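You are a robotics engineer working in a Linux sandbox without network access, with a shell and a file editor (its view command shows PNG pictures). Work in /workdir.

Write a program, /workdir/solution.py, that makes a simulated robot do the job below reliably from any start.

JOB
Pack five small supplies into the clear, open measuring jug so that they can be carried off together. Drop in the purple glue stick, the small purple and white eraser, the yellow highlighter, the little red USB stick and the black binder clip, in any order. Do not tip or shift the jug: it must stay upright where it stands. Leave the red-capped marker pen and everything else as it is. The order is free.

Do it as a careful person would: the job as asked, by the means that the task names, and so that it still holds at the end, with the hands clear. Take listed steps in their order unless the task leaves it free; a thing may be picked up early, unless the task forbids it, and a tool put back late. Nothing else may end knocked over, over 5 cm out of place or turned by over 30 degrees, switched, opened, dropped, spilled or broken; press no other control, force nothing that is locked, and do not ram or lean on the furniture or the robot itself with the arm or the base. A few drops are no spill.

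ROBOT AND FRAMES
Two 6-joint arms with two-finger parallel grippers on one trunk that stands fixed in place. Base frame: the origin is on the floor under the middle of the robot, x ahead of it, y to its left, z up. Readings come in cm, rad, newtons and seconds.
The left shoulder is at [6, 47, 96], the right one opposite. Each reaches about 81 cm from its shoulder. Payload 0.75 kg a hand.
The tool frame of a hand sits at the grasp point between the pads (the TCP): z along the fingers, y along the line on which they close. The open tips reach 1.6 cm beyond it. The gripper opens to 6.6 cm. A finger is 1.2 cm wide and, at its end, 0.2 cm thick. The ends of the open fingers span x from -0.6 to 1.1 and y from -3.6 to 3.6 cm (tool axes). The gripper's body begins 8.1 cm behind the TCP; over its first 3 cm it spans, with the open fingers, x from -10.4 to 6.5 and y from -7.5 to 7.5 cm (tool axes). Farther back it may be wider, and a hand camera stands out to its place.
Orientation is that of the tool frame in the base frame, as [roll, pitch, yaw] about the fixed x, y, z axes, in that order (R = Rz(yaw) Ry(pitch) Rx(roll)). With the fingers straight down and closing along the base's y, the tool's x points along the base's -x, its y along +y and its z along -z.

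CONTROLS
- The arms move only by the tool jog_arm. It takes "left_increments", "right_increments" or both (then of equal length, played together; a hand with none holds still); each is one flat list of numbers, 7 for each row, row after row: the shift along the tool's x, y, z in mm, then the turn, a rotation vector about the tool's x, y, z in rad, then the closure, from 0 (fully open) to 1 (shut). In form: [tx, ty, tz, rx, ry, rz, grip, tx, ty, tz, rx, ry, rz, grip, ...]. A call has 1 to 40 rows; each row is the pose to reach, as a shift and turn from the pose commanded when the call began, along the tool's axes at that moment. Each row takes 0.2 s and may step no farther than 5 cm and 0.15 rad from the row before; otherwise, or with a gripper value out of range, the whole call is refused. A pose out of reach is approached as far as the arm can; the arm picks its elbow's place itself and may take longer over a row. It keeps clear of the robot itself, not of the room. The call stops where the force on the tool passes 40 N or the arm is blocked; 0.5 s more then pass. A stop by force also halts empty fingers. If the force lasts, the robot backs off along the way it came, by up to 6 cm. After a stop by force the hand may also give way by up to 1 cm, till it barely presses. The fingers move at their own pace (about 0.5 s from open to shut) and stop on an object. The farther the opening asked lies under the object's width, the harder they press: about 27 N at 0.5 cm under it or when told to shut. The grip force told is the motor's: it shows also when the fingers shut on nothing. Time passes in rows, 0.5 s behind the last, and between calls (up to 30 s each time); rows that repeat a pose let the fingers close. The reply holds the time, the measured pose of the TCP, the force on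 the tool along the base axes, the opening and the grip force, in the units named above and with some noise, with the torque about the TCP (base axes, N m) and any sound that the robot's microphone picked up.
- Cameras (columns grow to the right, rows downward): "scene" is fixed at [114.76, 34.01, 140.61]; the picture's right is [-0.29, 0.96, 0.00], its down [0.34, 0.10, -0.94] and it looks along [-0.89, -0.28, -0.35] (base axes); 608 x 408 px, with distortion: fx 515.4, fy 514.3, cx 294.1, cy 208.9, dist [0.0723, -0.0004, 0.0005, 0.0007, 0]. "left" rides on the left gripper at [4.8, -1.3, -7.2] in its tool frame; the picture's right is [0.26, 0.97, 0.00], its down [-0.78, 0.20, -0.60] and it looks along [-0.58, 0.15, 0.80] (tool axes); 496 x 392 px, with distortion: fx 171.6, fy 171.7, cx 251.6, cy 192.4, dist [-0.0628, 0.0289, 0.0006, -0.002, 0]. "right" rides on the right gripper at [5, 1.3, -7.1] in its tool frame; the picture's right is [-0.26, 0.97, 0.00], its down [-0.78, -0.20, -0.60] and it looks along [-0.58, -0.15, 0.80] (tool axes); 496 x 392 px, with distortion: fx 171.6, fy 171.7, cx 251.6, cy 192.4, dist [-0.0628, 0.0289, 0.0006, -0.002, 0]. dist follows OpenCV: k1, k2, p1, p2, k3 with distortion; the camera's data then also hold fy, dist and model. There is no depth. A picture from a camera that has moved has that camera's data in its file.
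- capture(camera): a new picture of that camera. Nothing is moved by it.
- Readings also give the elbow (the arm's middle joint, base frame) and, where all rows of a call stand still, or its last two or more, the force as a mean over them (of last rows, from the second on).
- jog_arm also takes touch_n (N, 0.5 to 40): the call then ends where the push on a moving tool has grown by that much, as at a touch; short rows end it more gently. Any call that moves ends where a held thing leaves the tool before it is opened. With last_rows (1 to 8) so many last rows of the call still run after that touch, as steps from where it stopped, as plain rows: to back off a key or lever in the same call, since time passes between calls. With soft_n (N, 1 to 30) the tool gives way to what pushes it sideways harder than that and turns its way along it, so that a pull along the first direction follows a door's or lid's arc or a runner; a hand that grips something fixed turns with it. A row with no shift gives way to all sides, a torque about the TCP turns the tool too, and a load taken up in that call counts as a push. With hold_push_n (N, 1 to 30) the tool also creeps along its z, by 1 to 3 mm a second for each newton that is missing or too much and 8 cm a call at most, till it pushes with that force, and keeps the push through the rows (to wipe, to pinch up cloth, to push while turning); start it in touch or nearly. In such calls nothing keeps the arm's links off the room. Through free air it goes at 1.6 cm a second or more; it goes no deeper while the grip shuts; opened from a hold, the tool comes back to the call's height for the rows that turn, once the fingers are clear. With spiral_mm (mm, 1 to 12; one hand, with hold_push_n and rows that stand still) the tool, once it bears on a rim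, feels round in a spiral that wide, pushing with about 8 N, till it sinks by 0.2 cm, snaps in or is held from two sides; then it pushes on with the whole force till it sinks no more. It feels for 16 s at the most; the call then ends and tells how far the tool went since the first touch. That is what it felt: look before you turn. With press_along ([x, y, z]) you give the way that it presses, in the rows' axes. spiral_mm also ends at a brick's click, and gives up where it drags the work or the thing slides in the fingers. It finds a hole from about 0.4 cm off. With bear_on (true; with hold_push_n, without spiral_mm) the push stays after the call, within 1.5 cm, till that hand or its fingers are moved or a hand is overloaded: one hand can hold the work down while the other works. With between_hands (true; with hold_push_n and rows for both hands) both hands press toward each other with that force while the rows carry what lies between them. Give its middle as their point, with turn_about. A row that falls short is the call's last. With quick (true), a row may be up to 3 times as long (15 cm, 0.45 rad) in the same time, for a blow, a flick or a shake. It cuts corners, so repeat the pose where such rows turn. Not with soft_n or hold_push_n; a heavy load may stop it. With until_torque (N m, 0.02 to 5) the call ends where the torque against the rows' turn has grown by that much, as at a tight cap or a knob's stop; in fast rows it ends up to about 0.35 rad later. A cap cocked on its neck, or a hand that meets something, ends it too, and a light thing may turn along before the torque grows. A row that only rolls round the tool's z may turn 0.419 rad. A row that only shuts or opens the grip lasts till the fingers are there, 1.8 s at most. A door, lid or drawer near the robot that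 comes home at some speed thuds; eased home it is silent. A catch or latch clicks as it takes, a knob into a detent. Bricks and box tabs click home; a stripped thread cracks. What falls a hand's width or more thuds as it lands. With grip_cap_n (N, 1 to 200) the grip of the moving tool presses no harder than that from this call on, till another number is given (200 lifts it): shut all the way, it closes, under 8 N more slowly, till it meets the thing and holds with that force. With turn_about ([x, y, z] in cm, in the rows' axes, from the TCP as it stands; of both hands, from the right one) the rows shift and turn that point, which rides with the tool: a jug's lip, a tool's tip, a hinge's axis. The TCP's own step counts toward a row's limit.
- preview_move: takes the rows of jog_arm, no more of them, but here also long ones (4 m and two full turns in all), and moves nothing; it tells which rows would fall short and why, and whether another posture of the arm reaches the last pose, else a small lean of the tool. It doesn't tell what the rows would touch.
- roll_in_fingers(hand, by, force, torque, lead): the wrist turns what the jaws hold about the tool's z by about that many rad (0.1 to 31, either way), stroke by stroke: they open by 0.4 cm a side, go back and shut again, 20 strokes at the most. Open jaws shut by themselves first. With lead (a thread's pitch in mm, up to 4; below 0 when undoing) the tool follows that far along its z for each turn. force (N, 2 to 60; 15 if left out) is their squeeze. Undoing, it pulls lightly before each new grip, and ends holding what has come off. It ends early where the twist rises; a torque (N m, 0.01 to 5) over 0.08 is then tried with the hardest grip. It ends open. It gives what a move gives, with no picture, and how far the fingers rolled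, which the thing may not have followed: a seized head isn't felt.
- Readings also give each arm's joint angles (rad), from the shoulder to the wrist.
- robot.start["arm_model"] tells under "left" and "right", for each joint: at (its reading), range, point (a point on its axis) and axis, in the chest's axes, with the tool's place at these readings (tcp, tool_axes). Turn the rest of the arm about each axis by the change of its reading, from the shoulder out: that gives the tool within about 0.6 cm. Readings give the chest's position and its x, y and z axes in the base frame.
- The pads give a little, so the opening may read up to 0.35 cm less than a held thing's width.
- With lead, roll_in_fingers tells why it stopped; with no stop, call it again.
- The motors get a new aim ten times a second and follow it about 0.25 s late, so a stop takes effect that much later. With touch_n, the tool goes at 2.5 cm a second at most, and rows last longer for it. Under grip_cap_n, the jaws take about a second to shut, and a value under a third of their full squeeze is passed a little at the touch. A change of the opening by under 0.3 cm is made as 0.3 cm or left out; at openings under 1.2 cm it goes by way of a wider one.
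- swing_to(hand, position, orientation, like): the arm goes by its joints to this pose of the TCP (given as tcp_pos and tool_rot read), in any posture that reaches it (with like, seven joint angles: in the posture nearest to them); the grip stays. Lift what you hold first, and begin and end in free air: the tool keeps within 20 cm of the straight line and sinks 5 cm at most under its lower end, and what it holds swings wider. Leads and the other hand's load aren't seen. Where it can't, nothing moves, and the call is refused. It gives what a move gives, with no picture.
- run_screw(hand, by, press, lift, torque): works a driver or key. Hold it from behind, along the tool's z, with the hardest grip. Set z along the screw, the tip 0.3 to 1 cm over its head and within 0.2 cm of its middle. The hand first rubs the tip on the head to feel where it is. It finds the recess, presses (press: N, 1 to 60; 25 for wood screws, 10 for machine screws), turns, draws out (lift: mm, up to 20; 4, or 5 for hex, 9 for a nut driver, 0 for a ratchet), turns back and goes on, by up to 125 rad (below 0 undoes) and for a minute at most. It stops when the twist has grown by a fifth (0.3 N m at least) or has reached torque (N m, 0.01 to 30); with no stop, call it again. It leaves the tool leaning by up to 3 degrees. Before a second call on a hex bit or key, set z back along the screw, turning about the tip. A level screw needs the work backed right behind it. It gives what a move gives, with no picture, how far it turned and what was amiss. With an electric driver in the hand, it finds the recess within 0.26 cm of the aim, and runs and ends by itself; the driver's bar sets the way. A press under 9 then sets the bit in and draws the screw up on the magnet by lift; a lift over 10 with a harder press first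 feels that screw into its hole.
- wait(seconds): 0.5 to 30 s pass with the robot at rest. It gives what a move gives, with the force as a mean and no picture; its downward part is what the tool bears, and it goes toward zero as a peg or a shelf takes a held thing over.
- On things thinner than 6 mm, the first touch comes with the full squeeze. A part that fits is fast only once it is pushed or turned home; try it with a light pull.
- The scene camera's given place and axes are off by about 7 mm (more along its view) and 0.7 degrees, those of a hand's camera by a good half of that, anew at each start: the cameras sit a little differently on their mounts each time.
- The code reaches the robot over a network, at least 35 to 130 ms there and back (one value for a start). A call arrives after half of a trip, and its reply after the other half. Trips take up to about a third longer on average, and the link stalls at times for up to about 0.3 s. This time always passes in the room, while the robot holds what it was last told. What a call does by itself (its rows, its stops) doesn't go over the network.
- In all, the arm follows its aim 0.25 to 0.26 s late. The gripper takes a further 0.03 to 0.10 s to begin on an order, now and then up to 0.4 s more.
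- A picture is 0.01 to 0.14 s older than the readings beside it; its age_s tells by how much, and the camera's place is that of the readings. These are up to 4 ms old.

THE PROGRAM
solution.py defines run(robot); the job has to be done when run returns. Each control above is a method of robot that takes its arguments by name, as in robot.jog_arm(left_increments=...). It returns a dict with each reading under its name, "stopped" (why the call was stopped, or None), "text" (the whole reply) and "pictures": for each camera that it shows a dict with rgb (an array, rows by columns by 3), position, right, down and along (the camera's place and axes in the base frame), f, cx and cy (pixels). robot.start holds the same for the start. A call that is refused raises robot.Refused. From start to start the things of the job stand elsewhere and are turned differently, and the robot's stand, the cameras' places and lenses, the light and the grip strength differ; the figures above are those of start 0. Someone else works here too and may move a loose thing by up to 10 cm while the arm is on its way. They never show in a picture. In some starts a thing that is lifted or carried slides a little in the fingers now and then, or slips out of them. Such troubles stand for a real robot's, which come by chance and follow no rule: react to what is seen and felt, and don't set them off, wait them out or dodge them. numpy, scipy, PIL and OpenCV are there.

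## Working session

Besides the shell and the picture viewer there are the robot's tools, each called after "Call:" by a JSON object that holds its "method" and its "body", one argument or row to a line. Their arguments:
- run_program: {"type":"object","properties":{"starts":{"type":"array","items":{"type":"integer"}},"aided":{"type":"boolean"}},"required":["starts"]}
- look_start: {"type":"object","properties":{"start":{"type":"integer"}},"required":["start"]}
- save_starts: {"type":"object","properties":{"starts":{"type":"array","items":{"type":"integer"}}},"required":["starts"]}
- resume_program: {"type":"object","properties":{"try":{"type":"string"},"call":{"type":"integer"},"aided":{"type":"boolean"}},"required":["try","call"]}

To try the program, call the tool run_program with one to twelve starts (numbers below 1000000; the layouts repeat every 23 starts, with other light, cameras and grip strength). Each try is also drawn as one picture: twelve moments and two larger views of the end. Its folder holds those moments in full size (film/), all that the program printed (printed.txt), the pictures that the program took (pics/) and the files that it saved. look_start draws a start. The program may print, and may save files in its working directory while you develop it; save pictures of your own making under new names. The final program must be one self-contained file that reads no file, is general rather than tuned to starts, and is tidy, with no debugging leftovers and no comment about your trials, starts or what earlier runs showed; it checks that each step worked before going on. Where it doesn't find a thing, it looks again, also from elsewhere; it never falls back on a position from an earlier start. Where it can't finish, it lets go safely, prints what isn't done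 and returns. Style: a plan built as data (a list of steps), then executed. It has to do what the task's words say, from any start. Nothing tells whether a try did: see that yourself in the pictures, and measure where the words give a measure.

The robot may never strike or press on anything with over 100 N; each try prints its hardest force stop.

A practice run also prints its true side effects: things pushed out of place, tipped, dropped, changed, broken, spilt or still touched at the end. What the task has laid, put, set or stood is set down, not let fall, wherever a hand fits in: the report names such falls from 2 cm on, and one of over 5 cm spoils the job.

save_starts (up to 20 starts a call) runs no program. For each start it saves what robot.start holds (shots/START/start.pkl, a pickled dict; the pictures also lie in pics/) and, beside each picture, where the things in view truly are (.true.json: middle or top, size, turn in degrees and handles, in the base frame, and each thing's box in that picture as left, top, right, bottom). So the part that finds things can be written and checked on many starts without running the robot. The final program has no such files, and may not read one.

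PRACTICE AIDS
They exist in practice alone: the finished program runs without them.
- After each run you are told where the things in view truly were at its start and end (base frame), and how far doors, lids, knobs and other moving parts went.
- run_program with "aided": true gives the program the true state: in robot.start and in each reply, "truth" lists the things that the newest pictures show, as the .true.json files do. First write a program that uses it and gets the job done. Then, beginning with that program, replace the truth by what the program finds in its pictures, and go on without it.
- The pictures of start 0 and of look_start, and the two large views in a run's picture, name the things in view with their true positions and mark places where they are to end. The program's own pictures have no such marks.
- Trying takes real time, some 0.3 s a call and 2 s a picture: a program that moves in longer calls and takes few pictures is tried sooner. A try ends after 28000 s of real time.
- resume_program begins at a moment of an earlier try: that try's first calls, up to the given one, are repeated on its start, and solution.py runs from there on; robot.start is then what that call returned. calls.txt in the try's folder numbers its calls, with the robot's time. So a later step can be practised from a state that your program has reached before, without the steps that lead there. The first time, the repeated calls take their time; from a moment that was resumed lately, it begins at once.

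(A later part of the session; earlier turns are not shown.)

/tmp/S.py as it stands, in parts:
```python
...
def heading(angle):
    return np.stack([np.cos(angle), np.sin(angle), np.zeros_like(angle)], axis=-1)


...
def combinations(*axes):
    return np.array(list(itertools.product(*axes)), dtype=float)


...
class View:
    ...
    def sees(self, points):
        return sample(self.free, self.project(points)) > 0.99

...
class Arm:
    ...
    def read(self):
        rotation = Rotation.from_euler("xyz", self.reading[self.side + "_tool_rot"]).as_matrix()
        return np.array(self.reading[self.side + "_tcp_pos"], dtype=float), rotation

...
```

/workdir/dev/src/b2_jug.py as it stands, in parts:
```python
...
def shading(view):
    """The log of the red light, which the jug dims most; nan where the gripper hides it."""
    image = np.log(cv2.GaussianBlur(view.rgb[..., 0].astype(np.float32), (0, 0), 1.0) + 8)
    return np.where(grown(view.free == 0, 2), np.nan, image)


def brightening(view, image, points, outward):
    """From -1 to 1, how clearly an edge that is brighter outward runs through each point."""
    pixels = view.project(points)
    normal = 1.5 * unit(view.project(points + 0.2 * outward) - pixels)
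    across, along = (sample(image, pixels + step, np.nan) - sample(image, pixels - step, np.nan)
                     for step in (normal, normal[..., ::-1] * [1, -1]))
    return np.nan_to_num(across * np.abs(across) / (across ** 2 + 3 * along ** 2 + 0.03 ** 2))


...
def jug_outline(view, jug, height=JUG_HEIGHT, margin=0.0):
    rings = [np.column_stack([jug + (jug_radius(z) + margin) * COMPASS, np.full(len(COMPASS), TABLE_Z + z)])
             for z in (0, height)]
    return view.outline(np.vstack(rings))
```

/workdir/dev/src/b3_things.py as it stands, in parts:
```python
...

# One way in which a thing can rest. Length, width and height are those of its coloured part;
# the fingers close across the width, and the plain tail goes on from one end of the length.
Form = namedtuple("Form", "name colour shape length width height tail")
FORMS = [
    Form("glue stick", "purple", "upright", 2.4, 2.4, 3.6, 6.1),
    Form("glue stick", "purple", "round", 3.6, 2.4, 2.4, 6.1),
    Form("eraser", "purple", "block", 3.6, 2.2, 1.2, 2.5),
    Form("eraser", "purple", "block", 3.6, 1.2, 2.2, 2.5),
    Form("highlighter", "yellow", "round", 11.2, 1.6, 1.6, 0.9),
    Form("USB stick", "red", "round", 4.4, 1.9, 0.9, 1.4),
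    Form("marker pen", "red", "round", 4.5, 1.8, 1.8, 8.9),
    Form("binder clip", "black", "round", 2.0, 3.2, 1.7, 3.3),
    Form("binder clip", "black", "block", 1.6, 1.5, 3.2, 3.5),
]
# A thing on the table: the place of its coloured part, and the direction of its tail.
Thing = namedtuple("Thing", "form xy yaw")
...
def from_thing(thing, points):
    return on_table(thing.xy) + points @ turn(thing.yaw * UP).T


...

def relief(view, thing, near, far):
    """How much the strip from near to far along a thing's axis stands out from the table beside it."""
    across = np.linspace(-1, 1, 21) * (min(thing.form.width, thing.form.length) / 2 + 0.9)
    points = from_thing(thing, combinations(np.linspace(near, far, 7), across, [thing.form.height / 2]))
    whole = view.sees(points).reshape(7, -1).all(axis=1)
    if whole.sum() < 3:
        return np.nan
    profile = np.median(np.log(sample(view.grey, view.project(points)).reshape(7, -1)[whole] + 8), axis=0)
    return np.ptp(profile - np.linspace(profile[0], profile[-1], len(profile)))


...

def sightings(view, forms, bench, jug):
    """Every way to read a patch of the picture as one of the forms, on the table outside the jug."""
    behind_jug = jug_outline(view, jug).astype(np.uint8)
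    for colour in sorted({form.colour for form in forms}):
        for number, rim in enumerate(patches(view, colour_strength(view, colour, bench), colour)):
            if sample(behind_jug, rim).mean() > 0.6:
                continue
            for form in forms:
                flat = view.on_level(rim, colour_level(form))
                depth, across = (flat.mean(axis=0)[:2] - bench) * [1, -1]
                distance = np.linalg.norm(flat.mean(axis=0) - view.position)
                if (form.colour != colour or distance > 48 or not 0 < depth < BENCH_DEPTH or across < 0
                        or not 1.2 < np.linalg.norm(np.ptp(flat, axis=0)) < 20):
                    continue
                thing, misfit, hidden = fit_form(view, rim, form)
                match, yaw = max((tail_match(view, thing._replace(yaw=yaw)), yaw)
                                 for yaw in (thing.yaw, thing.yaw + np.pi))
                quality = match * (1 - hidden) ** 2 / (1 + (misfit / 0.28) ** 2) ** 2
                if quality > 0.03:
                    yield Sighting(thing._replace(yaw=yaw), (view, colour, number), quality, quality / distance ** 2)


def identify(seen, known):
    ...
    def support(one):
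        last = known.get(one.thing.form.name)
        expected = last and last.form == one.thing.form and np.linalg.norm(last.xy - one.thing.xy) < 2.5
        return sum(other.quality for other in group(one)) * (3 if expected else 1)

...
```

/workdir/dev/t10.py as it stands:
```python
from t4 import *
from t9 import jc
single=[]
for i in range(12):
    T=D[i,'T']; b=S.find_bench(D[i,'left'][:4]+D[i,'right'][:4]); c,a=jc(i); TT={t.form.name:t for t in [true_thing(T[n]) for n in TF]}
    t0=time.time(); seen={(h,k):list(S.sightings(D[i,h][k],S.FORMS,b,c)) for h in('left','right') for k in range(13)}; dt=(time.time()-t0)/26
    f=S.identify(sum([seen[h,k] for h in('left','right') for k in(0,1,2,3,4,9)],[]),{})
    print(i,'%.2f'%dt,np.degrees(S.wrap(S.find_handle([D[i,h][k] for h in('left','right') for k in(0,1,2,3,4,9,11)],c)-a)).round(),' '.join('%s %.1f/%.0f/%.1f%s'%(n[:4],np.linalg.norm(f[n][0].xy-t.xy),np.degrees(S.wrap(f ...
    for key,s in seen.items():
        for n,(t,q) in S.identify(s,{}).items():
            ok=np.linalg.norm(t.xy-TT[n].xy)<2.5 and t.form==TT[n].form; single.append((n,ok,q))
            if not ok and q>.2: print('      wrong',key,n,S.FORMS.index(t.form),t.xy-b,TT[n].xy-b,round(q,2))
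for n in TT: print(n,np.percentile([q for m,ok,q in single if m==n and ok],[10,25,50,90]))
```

View /workdir/pics/z.png

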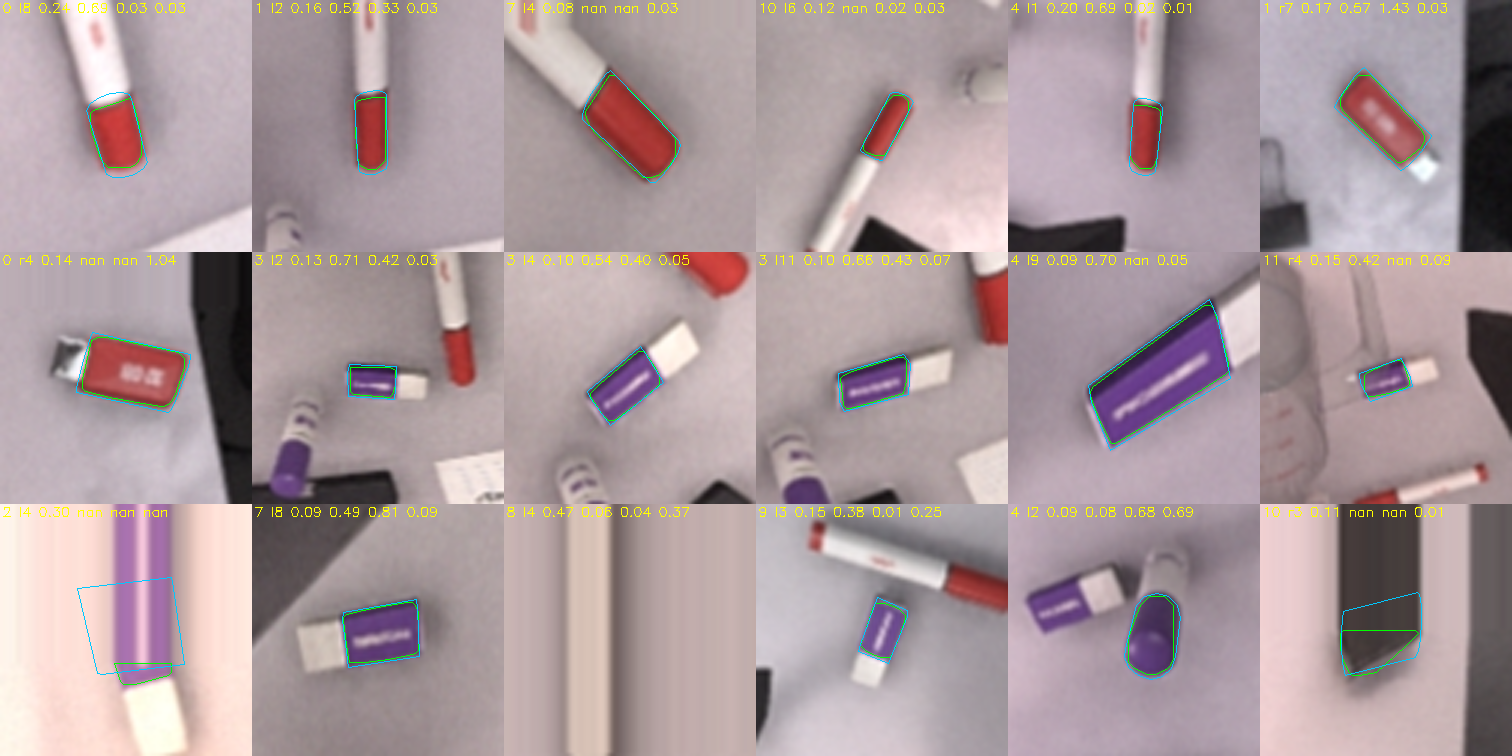

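```bash
cd /workdir/dev; python - <<'E'
p='src/b3_things.py'; s=open(p).read()
a=s.index('def relief'); b=s.index('def sightings')
s=s[:a]+'''def flanks(view, image, thing, near, far):
    """How clearly two edges run side by side from near to far along a thing's axis; nan if hidden."""
    stations = np.linspace(near, far, 9)
    middle = from_thing(thing, combinations(stations, [0], [thing.form.height / 2]))
    across = heading(thing.yaw + np.pi / 2)
    middle = middle[view.sees(middle + 1.5 * across) & view.sees(middle - 1.5 * across)]
    if len(middle) < 4:
        return np.nan
    halves = np.arange(0.4, thing.form.width / 2 + 0.7, 0.1)[:, None, None]
    return min(np.abs(brightening(view, image, middle + side * halves * across, across, 0.07).mean(axis=1)).max()
               for side in (-1, 1))


def tail_match(view, image, thing):
    """From 0 to 1, how clearly the tail shows where it should, with nothing more at either end."""
    end, tail = thing.form.length / 2, thing.form.tail
    if thing.form.shape == "upright":
        return 0.7
    strips = [(end + 0.3 * tail, end + min(0.9 * tail, 6)), (end + tail + 1.0, end + tail + 3.2), (-end - 1, -end - 3)]
    shown = np.array([flanks(view, image, thing, *strip) for strip in strips]) ** 3
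    on_tail, beyond, before = np.nan_to_num(shown / (shown + 0.4 ** 3), nan=0.35)
    return (0.15 + 0.85 * on_tail) * (1 - 0.9 * beyond) * (1 - 0.9 * before)


'''+s[b:]
s=s.replace("tail_match(view, thing._replace","tail_match(view, image, thing._replace").replace("    behind_jug = jug_outline(view, jug).astype(np.uint8)\n","    behind_jug, image = jug_outline(view, jug).astype(np.uint8), shading(view)\n")
s=s.replace("quality = match * (1","quality = match * form.odds * (1")
a=s.index('# One way'); b=s.index('# A thing on the')
s=s[:a]+'''# One way in which a thing can rest. Length, width and height are those of its coloured part;
# the fingers close across the width, and the plain tail goes on from one end of the length.
Form = namedtuple("Form", "name colour shape length width height tail odds")
FORMS = [
    Form("glue stick", "purple", "upright", 2.4, 2.4, 3.6, 6.1, 1.0),
    Form("glue stick", "purple", "round", 3.6, 2.4, 2.4, 6.1, 0.7),
    Form("eraser", "purple", "block", 3.6, 2.2, 1.2, 2.5, 1.0),
    Form("eraser", "purple", "block", 3.6, 1.2, 2.2, 2.5, 0.6),
    Form("highlighter", "yellow", "round", 11.2, 1.6, 1.6, 0.9, 1.0),
    Form("USB stick", "red", "round", 4.4, 1.9, 0.9, 1.4, 1.0),
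    Form("marker pen", "red", "round", 4.3, 1.8, 1.8, 9.0, 1.0),
    Form("binder clip", "black", "round", 2.0, 3.2, 1.7, 3.3, 1.0),
    Form("binder clip", "black", "block", 1.6, 1.5, 3.2, 3.5, 0.5),
]
'''+s[b:]
s=s.replace("expected = last and last.form == one.thing.form and np","expected = last and np")
open(p,'w').write(s)
p='src/b2_jug.py'; s=open(p).read()
s=s.replace("points, outward):","points, outward, faint=0.03):").replace("0.03 ** 2","faint ** 2"); open(p,'w').write(s)
E
python t10.py
```

```text
0 0.07 [-4.  2.] glue 0.3/-68/2.4 eras 0.4/2/0.6 high 0.3/0/1.6 USB  0.3/0/0.8 mark 0.3/-0/1.6 bind 0.3/-0/1.5
      wrong ('right', 4) marker pen 6 [  2.97 -72.31] [ 18.73 -31.17] 0.32
1 0.07 [-6.  0.] glue 0.6/77/2.7 eras 0.4/1/1.6 high 0.3/0/2.5 USB  0.4/-0/0.5 mark 0.4/1/1.7 bind 0.6/3/1.6
2 0.07 [-2.  4.] glue 0.3/148/2.4 eras 0.5/-180/0.1 high 0.5/0/0.7 USB  0.3/0/2.3 mark 0.2/-0/1.3 bind 0.4/1/1.0
      wrong ('left', 1) USB stick 5 [ 19.05 -30.58] [  9.25 -80.23] 0.32
      wrong ('left', 7) USB stick 5 [ 18.72 -30.27] [  9.25 -80.23] 0.48
3 0.07 [-3.  3.  9. -9.] glue 0.0/24/3.3 eras 0.5/1/1.7 high 0.9/1/2.4 USB  0.9/0/2.7 mark 0.4/-1/1.9 bind 0.9/-0/1.9
      wrong ('right', 10) marker pen 6 [ 19.52 -28.55] [ 18.71 -31.  ] 0.38
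4 0.07 [ 4. 10. -2.] glue 0.7/138/3.2 eras 0.9/-1/1.3 high 0.3/-0/3.0 USB  0.2/1/3.2 mark 0.9/-1/1.9 bind 0.3/-1/2.1
      wrong ('left', 11) USB stick 5 [ 19.67 -30.21] [  7.94 -74.32] 0.28
5 0.07 [-8. -2.  4. 10.] glue 0.3/83/3.1 eras 0.4/0/1.9 high 0.5/179/1.6 USB  0.4/-0/2.0 mark 0.1/-0/1.8 bind 0.6/-1/1.5
6 0.07 [0. 6.] glue 0.4/86/2.3 eras 0.3/1/0.7 high 0.2/0/3.6 USB  0.3/2/1.5 mark 0.5/-1/2.5 bind 0.2/-1/1.2
7 0.07 [-2.  4. -8.] glue 0.2/2/3.4 eras 0.3/-0/0.8 high 0.3/-0/1.8 USB  0.4/2/2.0 mark 0.3/-0/2.3 bind 0.4/-2/1.3
      wrong ('left', 4) USB stick 5 [ 18.83 -31.09] [ 16.67 -77.72] 0.46
8 0.07 [-2.  4.] glue 0.2/110/3.5 eras 0.3/1/0.5 high 0.4/0/2.6 USB  0.4/1/2.8 mark 0.2/-0/1.8 bind 0.4/2/1.5
9 0.08 [-7. -1.  5.] glue 0.2/-31/1.5 eras 0.3/-1/2.0 high 0.3/-0/2.5 USB  0.1/2/0.6 mark 0.3/0/1.9 bind 0.4/2/0.8
      wrong ('right', 8) marker pen 6 [  2.7  -77.86] [ 18.48 -31.15] 0.25
10 0.08 [ 3. -9. -3.] glue 0.6/133/2.1 eras 0.5/2/1.2 high 0.4/-1/1.8 USB  0.4/-1/3.5 mark 0.5/-1/2.6 bind 0.5/-1/0.5
      wrong ('right', 10) USB stick 5 [ 18.3  -30.08] [ 20.5  -75.75] 0.42
11 0.09 [-8. -2.  4. 10.] glue 0.3/-125/1.2 eras 0.2/3/1.8 high 0.1/179/2.0 USB  0.1/-1/3.2 mark 0.2/-0/1.9 bind 0.1/1/1.8
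glue stick [0.16 0.37 0.57 0.65]
eraser [0.08 0.14 0.33 0.69]
highlighter [0.1  0.15 0.47 0.77]
USB stick [0.11 0.25 0.51 0.73]
marker pen [0.26 0.39 0.56 0.84]
binder clip [0.07 0.23 0.46 0.67]
```

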